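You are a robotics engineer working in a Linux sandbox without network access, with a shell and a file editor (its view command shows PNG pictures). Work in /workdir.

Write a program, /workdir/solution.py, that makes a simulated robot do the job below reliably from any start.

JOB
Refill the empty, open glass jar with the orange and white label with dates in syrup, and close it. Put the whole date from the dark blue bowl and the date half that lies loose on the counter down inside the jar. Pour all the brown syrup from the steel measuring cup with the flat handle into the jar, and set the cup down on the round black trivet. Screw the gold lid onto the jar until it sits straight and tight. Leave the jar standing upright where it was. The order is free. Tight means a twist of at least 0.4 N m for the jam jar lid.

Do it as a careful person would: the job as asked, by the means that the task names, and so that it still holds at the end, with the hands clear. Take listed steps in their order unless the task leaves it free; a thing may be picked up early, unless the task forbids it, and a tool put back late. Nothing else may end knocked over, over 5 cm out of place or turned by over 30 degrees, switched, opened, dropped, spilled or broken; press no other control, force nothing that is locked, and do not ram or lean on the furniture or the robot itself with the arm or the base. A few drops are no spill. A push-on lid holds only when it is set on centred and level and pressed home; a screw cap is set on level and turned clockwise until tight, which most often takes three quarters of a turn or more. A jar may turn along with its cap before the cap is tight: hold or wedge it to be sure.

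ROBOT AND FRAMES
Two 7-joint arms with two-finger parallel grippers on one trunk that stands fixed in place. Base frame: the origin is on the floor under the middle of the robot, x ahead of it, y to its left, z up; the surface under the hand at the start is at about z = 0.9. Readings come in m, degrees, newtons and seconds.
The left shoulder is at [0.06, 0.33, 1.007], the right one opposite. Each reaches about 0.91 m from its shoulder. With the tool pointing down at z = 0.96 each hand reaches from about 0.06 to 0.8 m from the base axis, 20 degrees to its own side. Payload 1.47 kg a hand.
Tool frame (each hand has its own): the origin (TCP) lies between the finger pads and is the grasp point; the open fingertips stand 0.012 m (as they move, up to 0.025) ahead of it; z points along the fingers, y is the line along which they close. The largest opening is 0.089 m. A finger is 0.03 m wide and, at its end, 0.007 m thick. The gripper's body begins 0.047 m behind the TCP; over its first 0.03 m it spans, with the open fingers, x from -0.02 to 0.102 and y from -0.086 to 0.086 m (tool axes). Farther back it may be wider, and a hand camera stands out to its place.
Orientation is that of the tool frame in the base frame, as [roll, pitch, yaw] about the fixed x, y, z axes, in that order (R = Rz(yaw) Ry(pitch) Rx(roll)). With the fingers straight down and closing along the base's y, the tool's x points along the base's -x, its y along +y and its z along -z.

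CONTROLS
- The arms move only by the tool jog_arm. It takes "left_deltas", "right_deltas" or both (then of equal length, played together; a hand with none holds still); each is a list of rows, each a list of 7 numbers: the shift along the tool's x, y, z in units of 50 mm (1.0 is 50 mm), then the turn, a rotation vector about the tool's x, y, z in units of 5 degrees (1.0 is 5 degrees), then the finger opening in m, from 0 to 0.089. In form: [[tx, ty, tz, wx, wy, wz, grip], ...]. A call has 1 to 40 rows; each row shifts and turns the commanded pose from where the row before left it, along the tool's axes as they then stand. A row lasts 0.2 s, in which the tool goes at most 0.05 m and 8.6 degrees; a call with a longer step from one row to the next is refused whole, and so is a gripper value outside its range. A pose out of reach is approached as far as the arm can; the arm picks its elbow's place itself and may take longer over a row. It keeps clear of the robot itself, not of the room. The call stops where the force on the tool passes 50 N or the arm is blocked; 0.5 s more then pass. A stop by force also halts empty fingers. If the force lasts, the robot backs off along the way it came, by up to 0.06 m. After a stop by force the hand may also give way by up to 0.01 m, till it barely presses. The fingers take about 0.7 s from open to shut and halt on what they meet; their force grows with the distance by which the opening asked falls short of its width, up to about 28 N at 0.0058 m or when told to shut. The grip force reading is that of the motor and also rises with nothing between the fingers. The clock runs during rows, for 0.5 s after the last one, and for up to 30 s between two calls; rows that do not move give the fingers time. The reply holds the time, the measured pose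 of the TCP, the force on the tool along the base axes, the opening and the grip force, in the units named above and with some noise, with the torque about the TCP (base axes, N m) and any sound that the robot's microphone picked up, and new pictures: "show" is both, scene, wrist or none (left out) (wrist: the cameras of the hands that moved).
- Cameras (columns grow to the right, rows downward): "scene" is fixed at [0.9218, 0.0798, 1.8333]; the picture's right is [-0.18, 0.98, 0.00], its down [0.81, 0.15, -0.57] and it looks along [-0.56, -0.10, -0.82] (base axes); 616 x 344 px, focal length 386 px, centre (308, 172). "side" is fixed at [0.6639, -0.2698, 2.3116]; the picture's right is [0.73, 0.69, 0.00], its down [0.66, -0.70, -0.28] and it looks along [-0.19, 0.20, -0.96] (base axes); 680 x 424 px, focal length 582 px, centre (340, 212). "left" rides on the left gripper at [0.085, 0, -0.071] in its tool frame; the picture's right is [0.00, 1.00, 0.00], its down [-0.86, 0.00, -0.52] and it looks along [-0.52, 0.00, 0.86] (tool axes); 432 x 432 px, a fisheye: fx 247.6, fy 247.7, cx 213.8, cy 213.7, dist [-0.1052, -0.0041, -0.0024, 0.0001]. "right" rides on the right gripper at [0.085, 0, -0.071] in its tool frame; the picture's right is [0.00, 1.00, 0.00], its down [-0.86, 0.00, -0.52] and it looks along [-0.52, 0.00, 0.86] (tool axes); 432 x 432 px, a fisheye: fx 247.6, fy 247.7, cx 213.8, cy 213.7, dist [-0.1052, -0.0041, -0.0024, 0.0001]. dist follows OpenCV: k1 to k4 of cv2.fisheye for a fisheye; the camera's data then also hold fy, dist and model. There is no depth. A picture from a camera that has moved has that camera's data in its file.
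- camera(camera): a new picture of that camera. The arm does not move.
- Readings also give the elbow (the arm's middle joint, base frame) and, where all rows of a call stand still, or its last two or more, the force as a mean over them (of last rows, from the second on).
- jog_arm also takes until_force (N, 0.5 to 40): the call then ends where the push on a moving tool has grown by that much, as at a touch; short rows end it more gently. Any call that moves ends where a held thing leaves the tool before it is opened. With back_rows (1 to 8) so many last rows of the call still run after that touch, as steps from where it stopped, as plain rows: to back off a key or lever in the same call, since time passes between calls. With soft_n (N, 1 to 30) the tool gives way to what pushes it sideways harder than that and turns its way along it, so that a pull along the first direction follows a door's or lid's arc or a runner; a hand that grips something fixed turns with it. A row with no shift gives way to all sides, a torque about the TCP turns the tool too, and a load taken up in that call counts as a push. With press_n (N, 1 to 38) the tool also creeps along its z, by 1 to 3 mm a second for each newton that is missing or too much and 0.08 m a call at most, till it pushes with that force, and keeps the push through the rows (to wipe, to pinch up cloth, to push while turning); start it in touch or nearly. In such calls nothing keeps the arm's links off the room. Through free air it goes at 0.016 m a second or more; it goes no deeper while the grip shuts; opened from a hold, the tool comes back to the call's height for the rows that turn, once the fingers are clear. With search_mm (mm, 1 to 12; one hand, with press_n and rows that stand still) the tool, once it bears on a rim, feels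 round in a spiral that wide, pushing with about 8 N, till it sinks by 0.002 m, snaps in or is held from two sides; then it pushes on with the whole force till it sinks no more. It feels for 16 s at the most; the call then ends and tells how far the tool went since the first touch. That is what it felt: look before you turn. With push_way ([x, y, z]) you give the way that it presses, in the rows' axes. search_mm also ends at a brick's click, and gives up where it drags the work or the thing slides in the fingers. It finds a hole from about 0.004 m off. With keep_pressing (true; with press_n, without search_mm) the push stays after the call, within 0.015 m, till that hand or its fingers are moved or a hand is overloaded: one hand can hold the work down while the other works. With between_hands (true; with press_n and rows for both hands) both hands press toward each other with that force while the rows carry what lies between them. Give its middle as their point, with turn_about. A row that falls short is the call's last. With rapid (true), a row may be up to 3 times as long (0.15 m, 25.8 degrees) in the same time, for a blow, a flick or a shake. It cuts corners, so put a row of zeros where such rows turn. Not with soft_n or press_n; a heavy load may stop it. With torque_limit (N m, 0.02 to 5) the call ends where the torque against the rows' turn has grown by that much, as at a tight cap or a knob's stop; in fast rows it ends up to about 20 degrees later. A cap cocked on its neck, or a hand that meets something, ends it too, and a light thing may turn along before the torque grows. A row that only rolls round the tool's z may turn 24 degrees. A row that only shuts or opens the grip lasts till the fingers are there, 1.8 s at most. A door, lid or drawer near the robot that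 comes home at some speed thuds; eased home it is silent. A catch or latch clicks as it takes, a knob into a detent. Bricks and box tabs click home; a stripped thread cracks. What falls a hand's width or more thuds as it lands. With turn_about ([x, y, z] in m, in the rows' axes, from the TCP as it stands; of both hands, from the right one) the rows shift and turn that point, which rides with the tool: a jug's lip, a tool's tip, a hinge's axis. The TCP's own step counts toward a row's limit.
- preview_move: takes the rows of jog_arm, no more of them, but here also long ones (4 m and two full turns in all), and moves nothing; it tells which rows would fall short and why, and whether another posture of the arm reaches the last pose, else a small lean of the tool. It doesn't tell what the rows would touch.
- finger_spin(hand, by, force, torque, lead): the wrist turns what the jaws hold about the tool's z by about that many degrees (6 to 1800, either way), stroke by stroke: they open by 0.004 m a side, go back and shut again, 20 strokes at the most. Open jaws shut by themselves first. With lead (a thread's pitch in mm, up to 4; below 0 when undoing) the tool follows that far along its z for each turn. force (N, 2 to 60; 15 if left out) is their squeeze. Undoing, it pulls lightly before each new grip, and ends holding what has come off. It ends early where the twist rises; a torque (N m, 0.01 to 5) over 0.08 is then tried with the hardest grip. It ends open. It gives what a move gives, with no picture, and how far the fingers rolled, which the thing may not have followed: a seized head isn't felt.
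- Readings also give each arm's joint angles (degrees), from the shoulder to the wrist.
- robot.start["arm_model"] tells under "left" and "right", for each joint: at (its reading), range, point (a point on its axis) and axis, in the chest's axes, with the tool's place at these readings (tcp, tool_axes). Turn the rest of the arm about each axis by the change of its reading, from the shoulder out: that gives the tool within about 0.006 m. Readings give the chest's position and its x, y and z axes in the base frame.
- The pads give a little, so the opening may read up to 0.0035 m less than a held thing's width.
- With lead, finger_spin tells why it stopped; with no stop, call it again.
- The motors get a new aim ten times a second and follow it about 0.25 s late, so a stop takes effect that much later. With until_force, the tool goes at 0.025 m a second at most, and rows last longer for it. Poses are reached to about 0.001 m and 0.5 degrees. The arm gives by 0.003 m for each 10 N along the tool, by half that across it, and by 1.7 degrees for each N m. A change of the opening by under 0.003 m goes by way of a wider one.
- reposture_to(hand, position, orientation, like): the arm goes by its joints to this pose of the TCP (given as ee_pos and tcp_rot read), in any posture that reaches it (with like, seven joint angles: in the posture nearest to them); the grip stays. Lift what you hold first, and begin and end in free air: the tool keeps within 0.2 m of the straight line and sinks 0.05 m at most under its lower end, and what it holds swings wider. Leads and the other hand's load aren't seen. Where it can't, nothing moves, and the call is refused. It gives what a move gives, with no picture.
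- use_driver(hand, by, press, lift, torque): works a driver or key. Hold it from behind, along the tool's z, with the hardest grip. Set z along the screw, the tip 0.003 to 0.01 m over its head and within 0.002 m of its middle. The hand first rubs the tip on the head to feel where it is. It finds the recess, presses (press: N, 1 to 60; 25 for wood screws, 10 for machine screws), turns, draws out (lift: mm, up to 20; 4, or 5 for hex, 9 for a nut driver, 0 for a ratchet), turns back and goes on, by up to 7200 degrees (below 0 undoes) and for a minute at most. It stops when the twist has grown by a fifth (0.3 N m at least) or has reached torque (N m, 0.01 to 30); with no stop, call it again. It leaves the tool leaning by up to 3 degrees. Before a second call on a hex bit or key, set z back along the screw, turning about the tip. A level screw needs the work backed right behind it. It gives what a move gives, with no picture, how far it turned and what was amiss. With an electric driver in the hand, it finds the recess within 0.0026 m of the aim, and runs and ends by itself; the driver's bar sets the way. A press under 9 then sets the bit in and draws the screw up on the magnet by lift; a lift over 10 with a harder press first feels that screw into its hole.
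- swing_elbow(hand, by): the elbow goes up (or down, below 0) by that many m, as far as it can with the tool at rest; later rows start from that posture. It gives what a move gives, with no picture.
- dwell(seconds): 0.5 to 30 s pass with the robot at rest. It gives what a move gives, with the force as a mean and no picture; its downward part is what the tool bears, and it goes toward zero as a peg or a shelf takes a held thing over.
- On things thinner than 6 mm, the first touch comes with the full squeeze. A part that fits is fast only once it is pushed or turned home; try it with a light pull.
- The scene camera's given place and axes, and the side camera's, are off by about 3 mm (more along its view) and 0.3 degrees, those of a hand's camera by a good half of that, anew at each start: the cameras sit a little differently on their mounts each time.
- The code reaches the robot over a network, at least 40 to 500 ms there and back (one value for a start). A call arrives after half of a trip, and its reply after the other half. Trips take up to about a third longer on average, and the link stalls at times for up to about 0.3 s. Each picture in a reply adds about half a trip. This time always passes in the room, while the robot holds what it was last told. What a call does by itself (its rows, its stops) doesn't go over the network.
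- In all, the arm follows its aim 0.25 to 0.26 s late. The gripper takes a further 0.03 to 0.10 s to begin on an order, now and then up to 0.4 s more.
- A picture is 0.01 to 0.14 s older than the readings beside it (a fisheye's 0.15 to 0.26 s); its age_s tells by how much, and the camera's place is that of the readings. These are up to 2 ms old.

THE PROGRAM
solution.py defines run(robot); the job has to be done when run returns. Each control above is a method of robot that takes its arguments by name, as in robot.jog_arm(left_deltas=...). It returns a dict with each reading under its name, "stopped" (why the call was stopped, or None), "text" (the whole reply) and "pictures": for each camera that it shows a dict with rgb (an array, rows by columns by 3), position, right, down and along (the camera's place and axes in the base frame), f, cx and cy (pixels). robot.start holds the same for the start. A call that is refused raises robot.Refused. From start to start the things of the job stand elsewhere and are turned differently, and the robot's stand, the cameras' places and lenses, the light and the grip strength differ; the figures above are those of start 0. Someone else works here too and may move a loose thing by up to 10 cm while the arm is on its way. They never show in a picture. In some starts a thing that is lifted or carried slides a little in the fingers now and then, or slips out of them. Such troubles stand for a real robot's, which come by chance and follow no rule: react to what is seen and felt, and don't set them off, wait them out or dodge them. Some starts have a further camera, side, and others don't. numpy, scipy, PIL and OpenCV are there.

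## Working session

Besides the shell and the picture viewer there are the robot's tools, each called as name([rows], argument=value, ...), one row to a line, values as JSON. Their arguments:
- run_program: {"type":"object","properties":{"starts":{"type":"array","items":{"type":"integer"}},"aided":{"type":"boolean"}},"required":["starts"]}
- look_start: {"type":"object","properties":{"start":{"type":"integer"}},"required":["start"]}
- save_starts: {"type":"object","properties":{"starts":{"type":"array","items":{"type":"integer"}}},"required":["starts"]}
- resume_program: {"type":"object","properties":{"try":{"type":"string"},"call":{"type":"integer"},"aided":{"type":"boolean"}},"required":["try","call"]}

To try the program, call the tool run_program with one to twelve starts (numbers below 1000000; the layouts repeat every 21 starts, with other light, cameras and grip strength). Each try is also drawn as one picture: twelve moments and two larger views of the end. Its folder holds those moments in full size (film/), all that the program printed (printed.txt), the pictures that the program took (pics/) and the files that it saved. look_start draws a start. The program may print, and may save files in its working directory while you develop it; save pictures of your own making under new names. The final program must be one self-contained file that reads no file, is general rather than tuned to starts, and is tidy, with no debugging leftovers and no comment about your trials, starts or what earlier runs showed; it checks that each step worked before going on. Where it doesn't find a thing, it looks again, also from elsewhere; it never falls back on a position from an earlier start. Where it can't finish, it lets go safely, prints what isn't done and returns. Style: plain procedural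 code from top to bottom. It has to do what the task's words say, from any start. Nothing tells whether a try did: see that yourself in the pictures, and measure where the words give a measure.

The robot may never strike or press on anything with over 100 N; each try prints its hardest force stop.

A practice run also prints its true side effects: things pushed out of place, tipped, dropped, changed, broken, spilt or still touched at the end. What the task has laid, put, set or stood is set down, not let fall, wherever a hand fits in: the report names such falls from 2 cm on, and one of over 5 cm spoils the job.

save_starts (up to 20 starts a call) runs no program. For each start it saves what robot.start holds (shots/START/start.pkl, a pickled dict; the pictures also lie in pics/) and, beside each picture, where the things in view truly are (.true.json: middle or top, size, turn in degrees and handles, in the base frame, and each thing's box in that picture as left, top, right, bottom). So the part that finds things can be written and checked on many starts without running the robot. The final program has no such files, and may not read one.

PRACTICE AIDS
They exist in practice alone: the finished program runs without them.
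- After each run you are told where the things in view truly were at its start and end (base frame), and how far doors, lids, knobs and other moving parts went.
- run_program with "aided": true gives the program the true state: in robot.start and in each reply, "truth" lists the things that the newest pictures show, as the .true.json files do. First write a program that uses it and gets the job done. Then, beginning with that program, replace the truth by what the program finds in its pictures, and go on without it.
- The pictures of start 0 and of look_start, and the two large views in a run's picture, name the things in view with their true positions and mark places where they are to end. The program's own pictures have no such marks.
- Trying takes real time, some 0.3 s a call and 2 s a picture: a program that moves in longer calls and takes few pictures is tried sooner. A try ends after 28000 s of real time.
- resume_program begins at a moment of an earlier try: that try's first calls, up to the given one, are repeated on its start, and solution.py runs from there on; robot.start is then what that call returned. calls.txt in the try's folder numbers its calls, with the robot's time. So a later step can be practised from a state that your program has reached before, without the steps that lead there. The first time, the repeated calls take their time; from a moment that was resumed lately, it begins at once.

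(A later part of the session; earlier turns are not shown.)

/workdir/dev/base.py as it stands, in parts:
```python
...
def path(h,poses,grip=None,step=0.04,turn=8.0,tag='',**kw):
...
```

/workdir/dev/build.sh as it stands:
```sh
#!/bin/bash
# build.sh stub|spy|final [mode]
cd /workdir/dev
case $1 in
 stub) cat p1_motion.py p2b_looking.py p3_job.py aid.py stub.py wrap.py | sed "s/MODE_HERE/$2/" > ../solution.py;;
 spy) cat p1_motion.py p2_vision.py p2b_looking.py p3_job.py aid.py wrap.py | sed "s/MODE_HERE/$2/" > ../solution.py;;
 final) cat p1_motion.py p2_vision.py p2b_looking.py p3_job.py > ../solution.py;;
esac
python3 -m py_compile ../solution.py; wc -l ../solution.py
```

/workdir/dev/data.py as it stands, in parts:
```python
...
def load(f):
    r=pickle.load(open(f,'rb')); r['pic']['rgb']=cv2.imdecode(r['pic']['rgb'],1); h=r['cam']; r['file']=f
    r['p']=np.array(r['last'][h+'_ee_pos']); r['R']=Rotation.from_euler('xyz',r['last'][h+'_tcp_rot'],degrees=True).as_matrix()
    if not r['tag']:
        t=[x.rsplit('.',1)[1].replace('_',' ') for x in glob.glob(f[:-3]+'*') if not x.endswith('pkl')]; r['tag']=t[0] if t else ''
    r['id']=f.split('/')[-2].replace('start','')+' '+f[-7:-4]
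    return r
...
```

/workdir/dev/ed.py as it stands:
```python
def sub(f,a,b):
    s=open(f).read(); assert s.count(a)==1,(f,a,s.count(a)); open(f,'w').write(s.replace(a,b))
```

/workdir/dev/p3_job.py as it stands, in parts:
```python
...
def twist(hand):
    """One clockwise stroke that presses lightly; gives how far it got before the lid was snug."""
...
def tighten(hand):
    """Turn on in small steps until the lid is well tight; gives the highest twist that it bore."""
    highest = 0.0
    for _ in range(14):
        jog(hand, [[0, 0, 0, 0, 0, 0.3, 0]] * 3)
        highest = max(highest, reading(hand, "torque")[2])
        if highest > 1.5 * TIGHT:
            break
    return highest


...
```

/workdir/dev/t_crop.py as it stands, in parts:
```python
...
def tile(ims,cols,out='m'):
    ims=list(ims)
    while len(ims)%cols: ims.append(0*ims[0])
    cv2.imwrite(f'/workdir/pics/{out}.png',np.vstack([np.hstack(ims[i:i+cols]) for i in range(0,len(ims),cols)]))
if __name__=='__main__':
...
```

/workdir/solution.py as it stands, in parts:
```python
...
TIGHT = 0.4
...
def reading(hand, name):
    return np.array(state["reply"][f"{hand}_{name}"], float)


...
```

```bash
cd /workdir/dev; python3 - <<'E'
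from ed import sub
sub('p3_job.py','''    """Turn on in small steps until the lid is well tight; gives the highest twist that it bore."""''','''    """Turn on in small steps until the lid is well tight, or tight and a grip slips; gives the highest twist."""''')
sub('p3_job.py','''        highest = max(highest, reading(hand, "torque")[2])
        if highest > 1.5 * TIGHT:
            break''','''        borne = reading(hand, "torque")[2]
        highest = max(highest, borne)
        if highest > (1.25 if borne < highest else 1.5) * TIGHT:
            break''')
E
./build.sh final; awk 'length>120' ../solution.py; grep -n -E "open\(|truth|pickle|TRUE" ../solution.py; grep -n "#" ../solution.py; python3 -c "
print([(10500+21*13*i+l) for i,l in enumerate((0,1,2,3,4,5,6,7,8,9))])"
```

```text
1252 ../solution.py
12:# Lengths are in metres and angles in degrees; heights are in the base frame.
27:# Seen from above: the outline's half length and half width, a colour, and the radii between which it shows.
49:# Balls (x, y, z, radius in the tool frame) that cover the hand behind its fingers.
59:# ---------------------------------------------------------------- geometry
98:# ---------------------------------------------------------------- arm model and planning
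232:# ---------------------------------------------------------------- moving
360:# ---------------------------------------------------------------- finding things in pictures
595:# ---------------------------------------------------------------- looking
696:# ---------------------------------------------------------------- taking hold and letting go
819:# ---------------------------------------------------------------- the dates
871:# ---------------------------------------------------------------- the syrup
1049:# ---------------------------------------------------------------- the lid
1212:# ---------------------------------------------------------------- the job
[10500, 10774, 11048, 11322, 11596, 11870, 12144, 12418, 12692, 12966]
```

run_program(starts=[20,12])

```text
start 20: the program ran to its end; ended at 421 s after 218 calls; force stops 0; side effects: none; picture: runs/039_start20/film.png
truly, at the start (base frame, m): date middle [0.743, -0.108, 0.916], turned -90.0 degrees; orange marmalade jar middle [0.49, -0.01, 0.951], turned -73.0 degrees; date half middle [0.393, 0.069, 0.906], turned -26.0 degrees; measuring cup middle [0.486, -0.368, 0.926], turned 178.0 degrees; trivet middle [0.39, 0.219, 0.909], turned -110.0 degrees; jam jar lid middle [0.39, -0.15, 0.907], turned -90.0 degrees
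truly, at the end (base frame, m): date middle [0.485, -0.005, 0.924], turned 76.0 degrees; orange marmalade jar middle [0.491, -0.011, 0.951], turned -73.0 degrees; date half middle [0.487, -0.006, 0.91], turned -58.0 degrees; measuring cup middle [0.358, 0.212, 0.944], turned -170.0 degrees; trivet middle [0.39, 0.219, 0.909], turned -110.0 degrees; spatula middle [0.4, 0.509, 0.904], turned -90.0 degrees; apple middle [0.625, 0.535, 0.933], turned 10.0 degrees; apple middle [0.65, 0.44, 0.933], turned -40.0 degrees
truly, parts that move: minutes dial turns from 0 (shut) to 270 (open) degrees: 0 at the start, 0 to 0 on the way, 0 at the end; pressure key slides from 0 (shut) to 2 (open) mm: -0 at the start, -0 to -0 on the way, -0 at the end; steam key slides from 0 (shut) to 2 (open) mm: -0 at the start, -0 to -0 on the way, -0 at the end; stop key slides from 0 (shut) to 2 (open) mm: -0 at the start, -0 to -0 on the way, -0 at the end; simmer key slides from 0 (shut) to 2 (open) mm: -0 at the start, -0 to -0 on the way, -0 at the end; top left drawer unit drawer slides from 0 (shut) to 475 (open) mm: 0 at the start, 0 to 0 on the way, 0 at the end; second left drawer unit drawer slides from 0 (shut) to 475 (open) mm: 0 at the start, 0 to 0 on the way, 0 at the end; pantry cupboard door turns from 0 (shut) to 108 (open) degrees: 0 at the start, 0 to 0 on the way, 0 at the end
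The lid was turned by 251 degrees and bore a twist of 0.63 N m.
The jar is filled and closed.

start 12: the simulator could not run this start; take another
```

View /workdir/runs/039_start20/film.png

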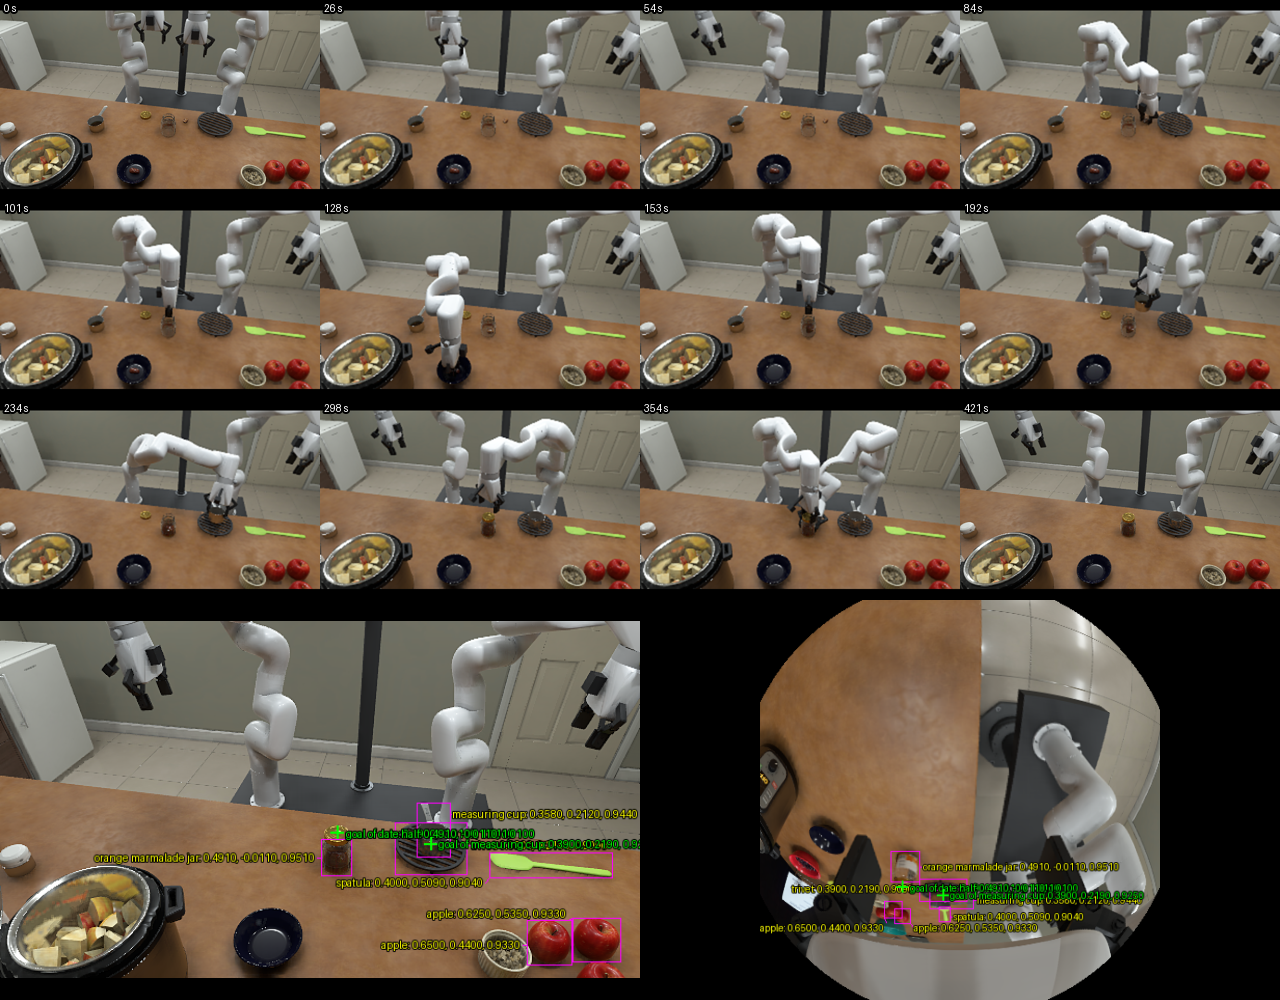

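```bash
cd /workdir; cp solution.py dev/final_039.py; ls runs/039_start20 runs/039_start20/film; ls runs/039_start20/pics | grep png | tr '\n' ' '
```

```text
runs/039_start20:
calls.txt
film
film.png
pics
printed.txt
solution.py

runs/039_start20/film:
00_0s.png
01_26s.png
02_54s.png
03_84s.png
04_101s.png
05_128s.png
06_153s.png
07_192s.png
08_234s.png
09_298s.png
10_354s.png
11_421s.png
000_left.png 000_right.png 000_scene.png 000_side.png 005_left.png 008_left.png 012_left.png 017_right.png 020_right.png 024_right.png 028_right.png 032_right.png 037_left.png 041_left.png 046_right.png 051_right.png 065_right.png 067_right.png 077_right.png 081_right.png 086_right.png 100_right.png 103_right.png 112_right.png 116_right.png 119_right.png 124_right.png 133_right.png 141_right.png 143_right.png 152_left.png 156_left.png 160_left.png 168_left.png 170_left.png 181_left.png 191_right.png 195_left.png 200_left.png 249_right.png 
```

```bash
cd /workdir && cmp solution.py dev/final_039.py && wc -l solution.py
```

```text
1252 solution.py
```

run_program(starts=[10500,10774,11048,11322,11596,11870,12144,12418,12692,12966])

```text
start 10500: the program ran to its end; ended at 439 s after 214 calls; force stops 0; side effects: none; picture: runs/040_start10500/film.png
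truly, at the start (base frame, m): date middle [0.693, -0.058, 0.916], turned -90.0 degrees; orange marmalade jar middle [0.491, 0.052, 0.951], turned -177.0 degrees; date half middle [0.309, 0.081, 0.906], turned 168.0 degrees; measuring cup middle [0.455, -0.251, 0.926], turned 98.0 degrees; trivet middle [0.359, 0.233, 0.909], turned -5.0 degrees; jam jar lid middle [0.34, -0.1, 0.907], turned -90.0 degrees
truly, at the end (base frame, m): date middle [0.485, 0.072, 0.915], turned 13.0 degrees; orange marmalade jar middle [0.49, 0.052, 0.951], turned -178.0 degrees; date half middle [0.486, 0.045, 0.91], turned 63.0 degrees; measuring cup middle [0.325, 0.238, 0.944], turned 178.0 degrees; trivet middle [0.359, 0.233, 0.909], turned -5.0 degrees; spatula middle [0.35, 0.559, 0.904], turned -90.0 degrees; apple middle [0.575, 0.585, 0.933], turned 10.0 degrees; apple middle [0.6, 0.49, 0.933], turned -40.0 degrees
truly, parts that move: minutes dial turns from 0 (shut) to 270 (open) degrees: 0 at the start, 0 to 0 on the way, 0 at the end; pressure key slides from 0 (shut) to 2 (open) mm: -0 at the start, -0 to -0 on the way, -0 at the end; steam key slides from 0 (shut) to 2 (open) mm: -0 at the start, -0 to -0 on the way, -0 at the end; stop key slides from 0 (shut) to 2 (open) mm: -0 at the start, -0 to -0 on the way, -0 at the end; simmer key slides from 0 (shut) to 2 (open) mm: -0 at the start, -0 to -0 on the way, -0 at the end; warm key slides from 0 (shut) to 2 (open) mm: -0 at the start, -0 to -0 on the way, -0 at the end
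The lid was turned by 250 degrees and bore a twist of 0.63 N m.
The jar is filled and closed.

start 10774: the program ran to its end; ended at 416 s after 211 calls; force stops 0; side effects: none; picture: runs/040_start10774/film.png
truly, at the start (base frame, m): date middle [0.743, -0.108, 0.916], turned -90.0 degrees; orange marmalade jar middle [0.328, -0.02, 0.951], turned -32.0 degrees; date half middle [0.489, -0.144, 0.906], turned 143.0 degrees; measuring cup middle [0.418, -0.363, 0.926], turned -158.0 degrees; trivet middle [0.43, 0.148, 0.909], turned 3.0 degrees; jam jar lid middle [0.39, -0.15, 0.907], turned -90.0 degrees
truly, at the end (base frame, m): date middle [0.333, -0.027, 0.914], turned -15.0 degrees; orange marmalade jar middle [0.327, -0.019, 0.951], turned -33.0 degrees; date half middle [0.321, -0.001, 0.909], turned 15.0 degrees; measuring cup middle [0.411, 0.18, 0.944], turned 125.0 degrees; trivet middle [0.43, 0.148, 0.909], turned 3.0 degrees; spatula middle [0.4, 0.509, 0.904], turned -90.0 degrees; apple middle [0.625, 0.535, 0.933], turned 10.0 degrees; apple middle [0.65, 0.44, 0.933], turned -40.0 degrees
truly, parts that move: pressure key slides from 0 (shut) to 2 (open) mm: -0 at the start, -0 to -0 on the way, -0 at the end; steam key slides from 0 (shut) to 2 (open) mm: -0 at the start, -0 to -0 on the way, -0 at the end; stop key slides from 0 (shut) to 2 (open) mm: -0 at the start, -0 to -0 on the way, -0 at the end; simmer key slides from 0 (shut) to 2 (open) mm: -0 at the start, -0 to -0 on the way, -0 at the end; minutes dial turns from 0 (shut) to 270 (open) degrees: 0 at the start, 0 to 0 on the way, 0 at the end; warm key slides from 0 (shut) to 2 (open) mm: -0 at the start, -0 to -0 on the way, -0 at the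 end; start key slides from 0 (shut) to 2 (open) mm: -0 at the start, -0 to -0 on the way, -0 at the end; top left drawer unit drawer slides from 0 (shut) to 475 (open) mm: 0 at the start, 0 to 0 on the way, 0 at the end
The lid was turned by 251 degrees and bore a twist of 0.63 N m.
The jar is filled and closed.

start 11048: the program ran to its end; ended at 418 s after 223 calls; force stops 0; side effects: none; picture: runs/040_start11048/film.png
truly, at the start (base frame, m): date middle [0.693, -0.108, 0.916], turned -90.0 degrees; orange marmalade jar middle [0.491, -0.141, 0.951], turned 66.0 degrees; date half middle [0.503, 0.003, 0.906], turned -125.0 degrees; measuring cup middle [0.403, -0.336, 0.926], turned -103.0 degrees; trivet middle [0.377, 0.036, 0.909], turned -179.0 degrees; jam jar lid middle [0.34, -0.15, 0.907], turned -90.0 degrees
truly, at the end (base frame, m): date middle [0.476, -0.133, 0.914], turned -114.0 degrees; orange marmalade jar middle [0.492, -0.142, 0.951], turned 66.0 degrees; date half middle [0.501, -0.138, 0.91], turned -97.0 degrees; measuring cup middle [0.404, 0.052, 0.944], turned 33.0 degrees; trivet middle [0.377, 0.036, 0.909], turned -179.0 degrees; spatula middle [0.35, 0.509, 0.904], turned -90.0 degrees; apple middle [0.575, 0.535, 0.933], turned 10.0 degrees; apple middle [0.6, 0.44, 0.933], turned -40.0 degrees; pressure key middle [0.709, -0.387, 1.053], slid to -0.0 (shut 0.0, open 0.002); steam key middle [0.709, -0.387, 1.032], slid to -0.0 (shut 0.0, open 0.002)
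truly, parts that move: pressure key slides from 0 (shut) to 2 (open) mm: -0 at the start, -0 to -0 on the way, -0 at the end; minutes dial turns from 0 (shut) to 270 (open) degrees: 0 at the start, 0 to 0 on the way, 0 at the end; steam key slides from 0 (shut) to 2 (open) mm: -0 at the start, -0 to -0 on the way, -0 at the end; stop key slides from 0 (shut) to 2 (open) mm: -0 at the start, -0 to -0 on the way, -0 at the end; simmer key slides from 0 (shut) to 2 (open) mm: -0 at the start, -0 to -0 on the way, -0 at the end; warm key slides from 0 (shut) to 2 (open) mm: -0 at the start, -0 to -0 on the way, -0 at the end
The lid was turned by 251 degrees and bore a twist of 0.68 N m.
The jar is filled and closed.

start 11322: the program ran to its end; ended at 411 s after 221 calls; force stops 0; side effects: none; picture: runs/040_start11322/film.png
truly, at the start (base frame, m): date middle [0.693, -0.058, 0.916], turned -90.0 degrees; orange marmalade jar middle [0.351, 0.067, 0.951], turned -65.0 degrees; date half middle [0.278, 0.175, 0.906], turned -13.0 degrees; measuring cup middle [0.459, -0.341, 0.926], turned -129.0 degrees; trivet middle [0.461, 0.251, 0.909], turned -107.0 degrees; jam jar lid middle [0.34, -0.1, 0.907], turned -90.0 degrees
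truly, at the end (base frame, m): date middle [0.342, 0.059, 0.914], turned 129.0 degrees; orange marmalade jar middle [0.352, 0.066, 0.951], turned -66.0 degrees; date half middle [0.352, 0.085, 0.909], turned 7.0 degrees; measuring cup middle [0.426, 0.24, 0.944], turned -159.0 degrees; trivet middle [0.461, 0.251, 0.909], turned -107.0 degrees; spatula middle [0.35, 0.559, 0.904], turned -90.0 degrees; apple middle [0.575, 0.585, 0.933], turned 10.0 degrees; apple middle [0.6, 0.49, 0.933], turned -40.0 degrees
truly, parts that move: minutes dial turns from 0 (shut) to 270 (open) degrees: 0 at the start, 0 to 0 on the way, 0 at the end; pressure key slides from 0 (shut) to 2 (open) mm: -0 at the start, -0 to -0 on the way, -0 at the end; steam key slides from 0 (shut) to 2 (open) mm: -0 at the start, -0 to -0 on the way, -0 at the end; stop key slides from 0 (shut) to 2 (open) mm: -0 at the start, -0 to -0 on the way, -0 at the end; simmer key slides from 0 (shut) to 2 (open) mm: -0 at the start, -0 to -0 on the way, -0 at the end; warm key slides from 0 (shut) to 2 (open) mm: -0 at the start, -0 to -0 on the way, -0 at the end; start key slides from 0 (shut) to 2 (open) mm: -0 at the start, -0 to -0 on the way, -0 at the end; top left drawer unit drawer slides from 0 (shut) to 475 (open) mm: 0 at the start, 0 to 0 on the way, 0 at the end
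The lid was turned by 251 degrees and bore a twist of 0.73 N m.
The jar is filled and closed.

start 11596: the program ran to its end; ended at 434 s after 216 calls; force stops 0; side effects: none; picture: runs/040_start11596/film.png
truly, at the start (base frame, m): date middle [0.693, -0.058, 0.916], turned -90.0 degrees; orange marmalade jar middle [0.298, 0.024, 0.951], turned 56.0 degrees; date half middle [0.473, -0.127, 0.906], turned 88.0 degrees; measuring cup middle [0.316, -0.413, 0.926], turned -160.0 degrees; trivet middle [0.398, 0.285, 0.909], turned 28.0 degrees; jam jar lid middle [0.34, -0.1, 0.907], turned -90.0 degrees; pressure key middle [0.709, -0.337, 1.053], slid to -0.0 (shut 0.0, open 0.002)
truly, at the end (base frame, m): date middle [0.29, 0.007, 0.915], turned 158.0 degrees; orange marmalade jar middle [0.297, 0.026, 0.951], turned 55.0 degrees; date half middle [0.312, 0.026, 0.91], turned -155.0 degrees; measuring cup middle [0.359, 0.276, 0.944], turned -170.0 degrees; trivet middle [0.398, 0.285, 0.909], turned 28.0 degrees; spatula middle [0.35, 0.559, 0.904], turned -90.0 degrees; apple middle [0.575, 0.585, 0.933], turned 10.0 degrees; apple middle [0.6, 0.49, 0.933], turned -40.0 degrees
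truly, parts that move: pressure key slides from 0 (shut) to 2 (open) mm: -0 at the start, -0 to -0 on the way, -0 at the end; steam key slides from 0 (shut) to 2 (open) mm: -0 at the start, -0 to -0 on the way, -0 at the end; minutes dial turns from 0 (shut) to 270 (open) degrees: 0 at the start, 0 to 0 on the way, 0 at the end; stop key slides from 0 (shut) to 2 (open) mm: -0 at the start, -0 to -0 on the way, -0 at the end; simmer key slides from 0 (shut) to 2 (open) mm: -0 at the start, -0 to -0 on the way, -0 at the end; warm key slides from 0 (shut) to 2 (open) mm: -0 at the start, -0 to -0 on the way, -0 at the end; dial turns from 0 (shut) to 355 (open) degrees: 0 at the start, 0 to 0 on the way, 0 at the end
The lid was turned by 251 degrees and bore a twist of 0.65 N m.
The jar is filled and closed.

start 11870: the program ran to its end; ended at 403 s after 218 calls; force stops 0; side effects: none; picture: runs/040_start11870/film.png
truly, at the start (base frame, m): date middle [0.643, -0.008, 0.916], turned -90.0 degrees; orange marmalade jar middle [0.401, 0.132, 0.951], turned -5.0 degrees; date half middle [0.268, 0.107, 0.906], turned 54.0 degrees; measuring cup middle [0.339, -0.191, 0.926], turned -57.0 degrees; trivet middle [0.28, 0.311, 0.909], turned 164.0 degrees; jam jar lid middle [0.29, -0.05, 0.907], turned -90.0 degrees
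truly, at the end (base frame, m): date middle [0.414, 0.128, 0.914], turned 117.0 degrees; orange marmalade jar middle [0.401, 0.13, 0.951], turned -6.0 degrees; date half middle [0.394, 0.114, 0.91], turned 125.0 degrees; measuring cup middle [0.241, 0.301, 0.944], turned -163.0 degrees; trivet middle [0.28, 0.311, 0.909], turned 164.0 degrees; spatula middle [0.3, 0.609, 0.904], turned -90.0 degrees; apple middle [0.55, 0.54, 0.933], turned -40.0 degrees; apple middle [0.525, 0.635, 0.933], turned 10.0 degrees; dial middle [0.55, -0.67, 0.948], turned to 0.0 degrees (shut 0.0, open 355.0); oats dish middle [0.595, 0.45, 0.923], turned -90.0 degrees; kitchen timer middle [0.55, -0.67, 0.917], turned -80.0 degrees; pressure key middle [0.659, -0.287, 1.053], slid to -0.0 (shut 0.0, open 0.002); simmer key middle [0.701, -0.349, 1.053], slid to -0.0 (shut 0.0, open 0.002); apple middle [0.63, 0.61, 0.933], turned -90.0 degrees; steam key middle [0.659, -0.287, 1.032], slid to -0.0 (shut 0.0, open 0.002); jam jar lid middle [0.401, 0.13, 1.0], turned -23.0 degrees
truly, parts that move: dial turns from 0 (shut) to 355 (open) degrees: 0 at the start, 0 to 0 on the way, 0 at the end; simmer key slides from 0 (shut) to 2 (open) mm: -0 at the start, -0 to -0 on the way, -0 at the end; warm key slides from 0 (shut) to 2 (open) mm: -0 at the start, -0 to -0 on the way, -0 at the end; minutes dial turns from 0 (shut) to 270 (open) degrees: 0 at the start, 0 to 0 on the way, 0 at the end; start key slides from 0 (shut) to 2 (open) mm: -0 at the start, -0 to -0 on the way, -0 at the end; pressure key slides from 0 (shut) to 2 (open) mm: -0 at the start, -0 to -0 on the way, -0 at the end; steam key slides from 0 (shut) to 2 (open) mm: -0 at the start, -0 to -0 on the way, -0 at the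 end; stop key slides from 0 (shut) to 2 (open) mm: -0 at the start, -0 to -0 on the way, -0 at the end
The lid was turned by 251 degrees and bore a twist of 0.65 N m.
The jar is filled and closed.

start 12144: the program ran to its end; ended at 408 s after 221 calls; force stops 0; side effects: none; picture: runs/040_start12144/film.png
truly, at the start (base frame, m): date middle [0.693, -0.008, 0.916], turned -90.0 degrees; orange marmalade jar middle [0.457, 0.025, 0.951], turned -49.0 degrees; date half middle [0.295, 0.228, 0.906], turned -152.0 degrees; measuring cup middle [0.467, -0.238, 0.926], turned -16.0 degrees; trivet middle [0.472, 0.335, 0.909], turned 18.0 degrees; jam jar lid middle [0.34, -0.05, 0.907], turned -90.0 degrees
truly, at the end (base frame, m): date middle [0.436, 0.024, 0.915], turned -86.0 degrees; orange marmalade jar middle [0.456, 0.025, 0.951], turned -50.0 degrees; date half middle [0.459, 0.034, 0.91], turned -104.0 degrees; measuring cup middle [0.479, 0.291, 0.944], turned -75.0 degrees; trivet middle [0.472, 0.335, 0.909], turned 18.0 degrees; spatula middle [0.35, 0.609, 0.904], turned -90.0 degrees; apple middle [0.6, 0.54, 0.933], turned -40.0 degrees; apple middle [0.575, 0.635, 0.933], turned 10.0 degrees; dial middle [0.6, -0.67, 0.948], turned to 0.0 degrees (shut 0.0, open 355.0)
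truly, parts that move: dial turns from 0 (shut) to 355 (open) degrees: 0 at the start, 0 to 0 on the way, 0 at the end; pressure key slides from 0 (shut) to 2 (open) mm: -0 at the start, -0 to -0 on the way, -0 at the end; steam key slides from 0 (shut) to 2 (open) mm: -0 at the start, -0 to -0 on the way, -0 at the end; stop key slides from 0 (shut) to 2 (open) mm: -0 at the start, -0 to -0 on the way, -0 at the end; simmer key slides from 0 (shut) to 2 (open) mm: -0 at the start, -0 to -0 on the way, -0 at the end; warm key slides from 0 (shut) to 2 (open) mm: -0 at the start, -0 to -0 on the way, -0 at the end; minutes dial turns from 0 (shut) to 270 (open) degrees: 0 at the start, 0 to 0 on the way, 0 at the end; start key slides from 0 (shut) to 2 (open) mm: -0 at the start, -0 to -0 on the way, -0 at the end
The lid was turned by 251 degrees and bore a twist of 0.54 N m.
The jar is filled and closed.

start 12418: the program ran to its end; ended at 447 s after 212 calls; force stops 0; side effects: none; picture: runs/040_start12418/film.png
truly, at the start (base frame, m): date middle [0.693, -0.058, 0.916], turned -90.0 degrees; orange marmalade jar middle [0.355, -0.206, 0.951], turned -110.0 degrees; date half middle [0.351, 0.03, 0.906], turned -98.0 degrees; measuring cup middle [0.449, -0.376, 0.926], turned 120.0 degrees; trivet middle [0.503, 0.177, 0.909], turned -103.0 degrees; jam jar lid middle [0.34, -0.1, 0.907], turned -90.0 degrees
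truly, at the end (base frame, m): date middle [0.346, -0.223, 0.914], turned -19.0 degrees; orange marmalade jar middle [0.355, -0.206, 0.951], turned -112.0 degrees; date half middle [0.358, -0.187, 0.909], turned -20.0 degrees; measuring cup middle [0.462, 0.178, 0.944], turned 180.0 degrees; trivet middle [0.503, 0.177, 0.909], turned -103.0 degrees; spatula middle [0.35, 0.559, 0.904], turned -90.0 degrees; jam jar lid middle [0.354, -0.206, 1.0], turned 97.0 degrees; apple middle [0.575, 0.585, 0.933], turned 10.0 degrees; apple middle [0.6, 0.49, 0.933], turned -40.0 degrees
truly, parts that move: minutes dial turns from 0 (shut) to 270 (open) degrees: 0 at the start, 0 to 0 on the way, 0 at the end; pressure key slides from 0 (shut) to 2 (open) mm: -0 at the start, -0 to -0 on the way, -0 at the end; steam key slides from 0 (shut) to 2 (open) mm: -0 at the start, -0 to -0 on the way, -0 at the end; stop key slides from 0 (shut) to 2 (open) mm: -0 at the start, -0 to -0 on the way, -0 at the end; simmer key slides from 0 (shut) to 2 (open) mm: -0 at the start, -0 to -0 on the way, -0 at the end; warm key slides from 0 (shut) to 2 (open) mm: -0 at the start, -0 to -0 on the way, -0 at the end; start key slides from 0 (shut) to 2 (open) mm: -0 at the start, -0 to -0 on the way, -0 at the end; dial turns from 0 (shut) to 355 (open) degrees: 0 at the start, 0 to 0 on the way, 0 at the end
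The lid was turned by 251 degrees and bore a twist of 0.52 N m.
The jar is filled and closed.

start 12692: the program ran to its end; ended at 432 s after 218 calls; force stops 0; side effects: none; picture: runs/040_start12692/film.png
truly, at the start (base frame, m): date middle [0.693, -0.058, 0.916], turned -90.0 degrees; orange marmalade jar middle [0.432, -0.188, 0.951], turned -167.0 degrees; date half middle [0.482, -0.013, 0.906], turned -151.0 degrees; measuring cup middle [0.357, -0.378, 0.926], turned 41.0 degrees; trivet middle [0.332, 0.087, 0.909], turned 15.0 degrees; jam jar lid middle [0.34, -0.1, 0.907], turned -90.0 degrees
truly, at the end (base frame, m): date middle [0.442, -0.184, 0.914], turned 97.0 degrees; orange marmalade jar middle [0.428, -0.187, 0.951], turned -168.0 degrees; date half middle [0.418, -0.188, 0.91], turned -84.0 degrees; measuring cup middle [0.307, 0.118, 0.944], turned 131.0 degrees; trivet middle [0.332, 0.087, 0.909], turned 15.0 degrees; spatula middle [0.35, 0.559, 0.904], turned -90.0 degrees; apple middle [0.575, 0.585, 0.933], turned 10.0 degrees; jam jar lid middle [0.428, -0.187, 1.0], turned 97.0 degrees; apple middle [0.6, 0.49, 0.933], turned -40.0 degrees
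truly, parts that move: pressure key slides from 0 (shut) to 2 (open) mm: -0 at the start, -0 to -0 on the way, -0 at the end; steam key slides from 0 (shut) to 2 (open) mm: -0 at the start, -0 to -0 on the way, -0 at the end; stop key slides from 0 (shut) to 2 (open) mm: -0 at the start, -0 to -0 on the way, -0 at the end; simmer key slides from 0 (shut) to 2 (open) mm: -0 at the start, -0 to -0 on the way, -0 at the end; minutes dial turns from 0 (shut) to 270 (open) degrees: 0 at the start, 0 to 0 on the way, 0 at the end; warm key slides from 0 (shut) to 2 (open) mm: -0 at the start, -0 to -0 on the way, -0 at the end; start key slides from 0 (shut) to 2 (open) mm: -0 at the start, -0 to -0 on the way, -0 at the end; dial turns from 0 (shut) to 355 (open) degrees: 0 at the start, 0 to 0 on the way, 0 at the end
The lid was turned by 251 degrees and bore a twist of 0.62 N m.
The jar is filled and closed.

start 12966: the program ran to its end; ended at 479 s after 262 calls; force stops 0; side effects: none; picture: runs/040_start12966/film.png
truly, at the start (base frame, m): date middle [0.743, -0.058, 0.916], turned -90.0 degrees; orange marmalade jar middle [0.405, -0.198, 0.951], turned -162.0 degrees; date half middle [0.5, 0.102, 0.906], turned 121.0 degrees; measuring cup middle [0.519, -0.339, 0.926], turned 9.0 degrees; trivet middle [0.513, 0.263, 0.909], turned 19.0 degrees; jam jar lid middle [0.39, -0.1, 0.907], turned -90.0 degrees
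truly, at the end (base frame, m): date middle [0.414, -0.203, 0.914], turned 146.0 degrees; orange marmalade jar middle [0.405, -0.198, 0.951], turned -162.0 degrees; date half middle [0.4, -0.217, 0.916], turned 152.0 degrees; measuring cup middle [0.487, 0.285, 0.944], turned 147.0 degrees; trivet middle [0.513, 0.263, 0.909], turned 19.0 degrees; spatula middle [0.4, 0.559, 0.904], turned -90.0 degrees; jam jar lid middle [0.405, -0.198, 1.0], turned 10.0 degrees; apple middle [0.625, 0.585, 0.933], turned 10.0 degrees; apple middle [0.65, 0.49, 0.933], turned -40.0 degrees
truly, parts that move: pressure key slides from 0 (shut) to 2 (open) mm: -0 at the start, -0 to -0 on the way, -0 at the end; minutes dial turns from 0 (shut) to 270 (open) degrees: 0 at the start, 0 to 0 on the way, 0 at the end; steam key slides from 0 (shut) to 2 (open) mm: -0 at the start, -0 to -0 on the way, -0 at the end; stop key slides from 0 (shut) to 2 (open) mm: -0 at the start, -0 to -0 on the way, -0 at the end; simmer key slides from 0 (shut) to 2 (open) mm: -0 at the start, -0 to -0 on the way, -0 at the end; warm key slides from 0 (shut) to 2 (open) mm: -0 at the start, -0 to -0 on the way, -0 at the end; top left drawer unit drawer slides from 0 (shut) to 475 (open) mm: 0 at the start, 0 to 0 on the way, 0 at the end; start key slides from 0 (shut) to 2 (open) mm: -0 at the start, -0 to -0 on the way, -0 at the end
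At 186 s: the cup was stopped or lost on its way.
The lid was turned by 251 degrees and bore a twist of 0.63 N m.
The jar is filled and closed.
```

View /workdir/runs/040_start12966/film.png

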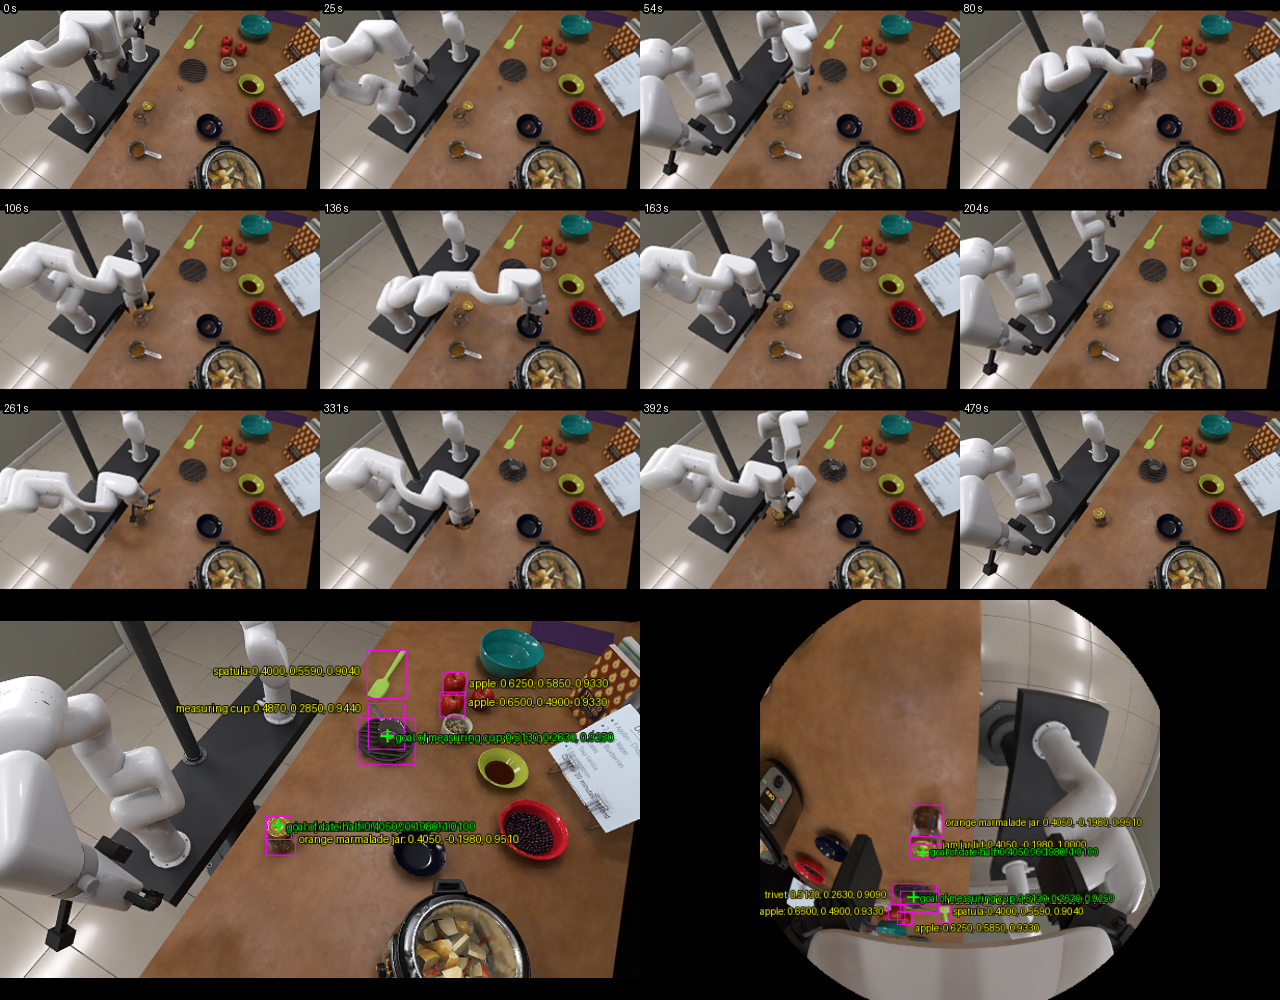

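```bash
cd /workdir; ls runs/040_start12966 runs/040_start12966/film; ls runs/040_start12966/pics | grep png | tr '\n' ' '; cat runs/040_start12966/printed.txt; sed -n 85,150p runs/040_start12966/calls.txt | cut -c1-220; cat dev/mont.py
```

```text
runs/040_start12966:
calls.txt
film
film.png
pics
printed.txt
solution.py

runs/040_start12966/film:
00_0s.png
01_25s.png
02_54s.png
03_80s.png
04_106s.png
05_136s.png
06_163s.png
07_204s.png
08_261s.png
09_331s.png
10_392s.png
11_479s.png
000_left.png 000_right.png 000_scene.png 000_side.png 005_left.png 008_left.png 012_left.png 017_right.png 020_right.png 024_right.png 028_right.png 032_right.png 037_left.png 041_left.png 046_right.png 051_right.png 065_right.png 067_right.png 077_right.png 081_right.png 086_right.png 105_right.png 107_right.png 116_right.png 120_right.png 123_right.png 128_right.png 144_left.png 147_left.png 151_left.png 155_right.png 158_right.png 162_right.png 165_right.png 169_right.png 173_right.png 181_right.png 189_right.png 191_right.png 192_left.png 201_left.png 206_right.png 210_right.png 218_right.png 220_right.png 231_right.png 239_right.png 244_left.png 248_left.png 296_right.png At 186 s: the cup was stopped or lost on its way.
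The lid was turned by 251 degrees and bore a twist of 0.63 N m.
The jar is filled and closed.
85 146.7 s jog_arm
86 146.8 s camera
87 148.8 s jog_arm
88 151.0 s jog_arm
89 152.4 s jog_arm
90 153.8 s jog_arm
91 155.7 s jog_arm
92 158.9 s reposture_to
93 160.0 s jog_arm
94 160.1 s camera
95 163.2 s reposture_to
96 164.2 s jog_arm
97 164.3 s camera
98 168.0 s reposture_to
99 169.0 s jog_arm
100 169.1 s camera
101 172.6 s reposture_to
102 174.4 s jog_arm
103 175.6 s jog_arm
104 175.7 s camera
105 178.9 s jog_arm
106 180.7 s jog_arm
107 182.1 s jog_arm
108 183.5 s jog_arm
109 186.0 s jog_arm
110 187.2 s jog_arm
111 188.4 s jog_arm
112 189.8 s jog_arm
113 191.2 s jog_arm
114 193.0 s jog_arm
115 195.4 s reposture_to
116 197.1 s reposture_to
117 197.9 s jog_arm
118 198.0 s camera
119 200.1 s reposture_to
120 200.9 s jog_arm
121 201.0 s camera
122 202.7 s reposture_to
123 203.5 s jog_arm
124 203.6 s camera
125 205.7 s reposture_to
126 207.5 s reposture_to
127 208.3 s jog_arm
128 208.4 s camera
129 210.8 s reposture_to
130 212.3 s jog_arm
131 212.4 s camera
132 214.2 s reposture_to
133 215.1 s jog_arm
134 215.2 s camera
135 223.6 s reposture_to
136 224.6 s jog_arm
137 224.7 s camera
138 228.6 s reposture_to
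139 229.6 s jog_arm
140 229.7 s camera
141 233.1 s reposture_to
142 234.9 s jog_arm
143 236.1 s jog_arm
144 236.2 s camera
145 239.4 s jog_arm
146 241.2 s jog_arm
147 242.6 s jog_arm
148 244.0 s jog_arm
149 247.4 s jog_arm
150 252.0 s jog_arm
import sys,pickle,cv2,numpy as np,os
out,cols,sc=sys.argv[1],int(sys.argv[2]),float(sys.argv[3]); ims=[]
for f in sys.argv[4:]:
    if f.endswith('.pkl'):
        r=pickle.load(open(f,'rb')); im=(cv2.imdecode(r['pic']['rgb'],1) if 'pic' in r else list(r['pictures'].values())[0]['rgb'])[:,:,::-1].copy()
    else: im=cv2.imread(f)
    im=cv2.resize(im,None,fx=sc,fy=sc,interpolation=cv2.INTER_CUBIC if sc>=1 else cv2.INTER_AREA)
    cv2.putText(im,os.path.basename(os.path.dirname(f))+' '+os.path.basename(f)[:-4],(4,16),0,0.5,(0,255,255),1); ims.append(im)
H=max(i.shape[0] for i in ims); W=max(i.shape[1] for i in ims)
ims=[cv2.copyMakeBorder(i,0,H-i.shape[0],0,W-i.shape[1],0) for i in ims]
while len(ims)%cols: ims.append(np.zeros_like(ims[0]))
cv2.imwrite('/workdir/pics/'+out+'.png',np.vstack([np.hstack(ims[i:i+cols]) for i in range(0,len(ims),cols)]))
```

```bash
cd /workdir && cat > dev/t_end.py <<'EOF'
import sys,json,glob,os,cv2,numpy as np,re
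# usage: t_end.py out run start:cupx,cupy:jarx,jary ...
def project(c,p):
    d=np.array(p)-np.array(c['position']); x,y,z=d@np.array(c['right']),d@np.array(c['down']),d@np.array(c['along'])
    if z<=0: return None
    if 'dist' in c and c.get('model','').startswith('fish'):
        r=np.hypot(x,y); t=np.arctan2(r,z); k=c['dist']; td=t*(1+k[0]*t**2+k[1]*t**4+k[2]*t**6+k[3]*t**8)
        return c['cx']+c['f']*td*x/r,c['cy']+c.get('fy',c['f'])*td*y/r,np.linalg.norm(d)
    return c['cx']+c['f']*x/z,c['cy']+c['f']*y/z,np.linalg.norm(d)
def crop(f,c,p,half):
    u,v,d=project(c,p); s=c['f']*half/d
    M=np.array([[100/s,0,100-100/s*u],[0,100/s,100-100/s*v]])
    return cv2.warpAffine(cv2.imread(f),M,(200,200),flags=cv2.INTER_CUBIC)
out,run=sys.argv[1:3]; tiles=[]
for a in sys.argv[3:]:
    s,cup,jar=a.split(':'); cup=[*map(float,cup.split(',')),.945]; jar=[*map(float,jar.split(',')),.955]
    fs=sorted(glob.glob(f'runs/{run}_start{s}/pics/*.png')); fs=[f for f in fs if not os.path.basename(f).startswith('000')]
    cs=[json.load(open(f[:-4]+'.json')) for f in fs]
    ok=lambda c,p,dm:(q:=project(c,p)) and 20<q[0]<412 and 20<q[1]<340 and q[2]<dm
    i=[k for k in range(len(fs)) if ok(cs[k],cup,.3)][-1]
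    j=[k for k in range(len(fs)) if ok(cs[k],jar,.6)][-1]
    t=np.vstack([crop(fs[i],cs[i],cup,.08),crop(fs[j],cs[j],jar,.08)])
    cv2.putText(t,s+' '+os.path.basename(fs[i])[:3],(3,14),0,.5,(0,255,255),1); cv2.putText(t,os.path.basename(fs[j])[:3],(3,214),0,.5,(0,255,255),1)
    tiles.append(t)
n=(len(tiles)+1)//2
while len(tiles)<2*n: tiles.append(np.zeros_like(tiles[0]))
cv2.imwrite(f'pics/{out}.png',np.vstack([np.hstack(tiles[:n]),np.hstack(tiles[n:])]))
EOF
cat runs/040_start12966/pics/296_right.json; echo
python3 dev/t_end.py end040 040 10500:.325,.238:.49,.052 10774:.411,.18:.327,-.019 11048:.404,.052:.492,-.142 11322:.426,.24:.352,.066 11596:.359,.276:.297,.026 11870:.241,.301:.401,.13 12144:.479,.291:.456,.025 12418:.462,.178:.355,-.206 12692:.307,.118:.428,-.187 12966:.487,.285:.405,-.198
python3 dev/mont.py endfilm040 3 0.7 $(for d in runs/040_start*; do ls $d/film/11_*; done); python3 -c "
import cv2;print(cv2.imread('/workdir/pics/endfilm040.png').shape)"
```

```text
{"position": [0.4056, -0.1974, 1.1468], "right": [0.354, -0.9353, -0.0013], "down": [-0.8004, -0.3036, 0.517], "along": [-0.4838, -0.182, -0.856], "f": 247.6, "cx": 213.8, "cy": 213.7, "fy": 247.7, "dist": [-0.1052, -0.0041, -0.0024, 0.0001], "model": "fisheye", "age_s": 0.222}
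(1120, 1344, 3)
```

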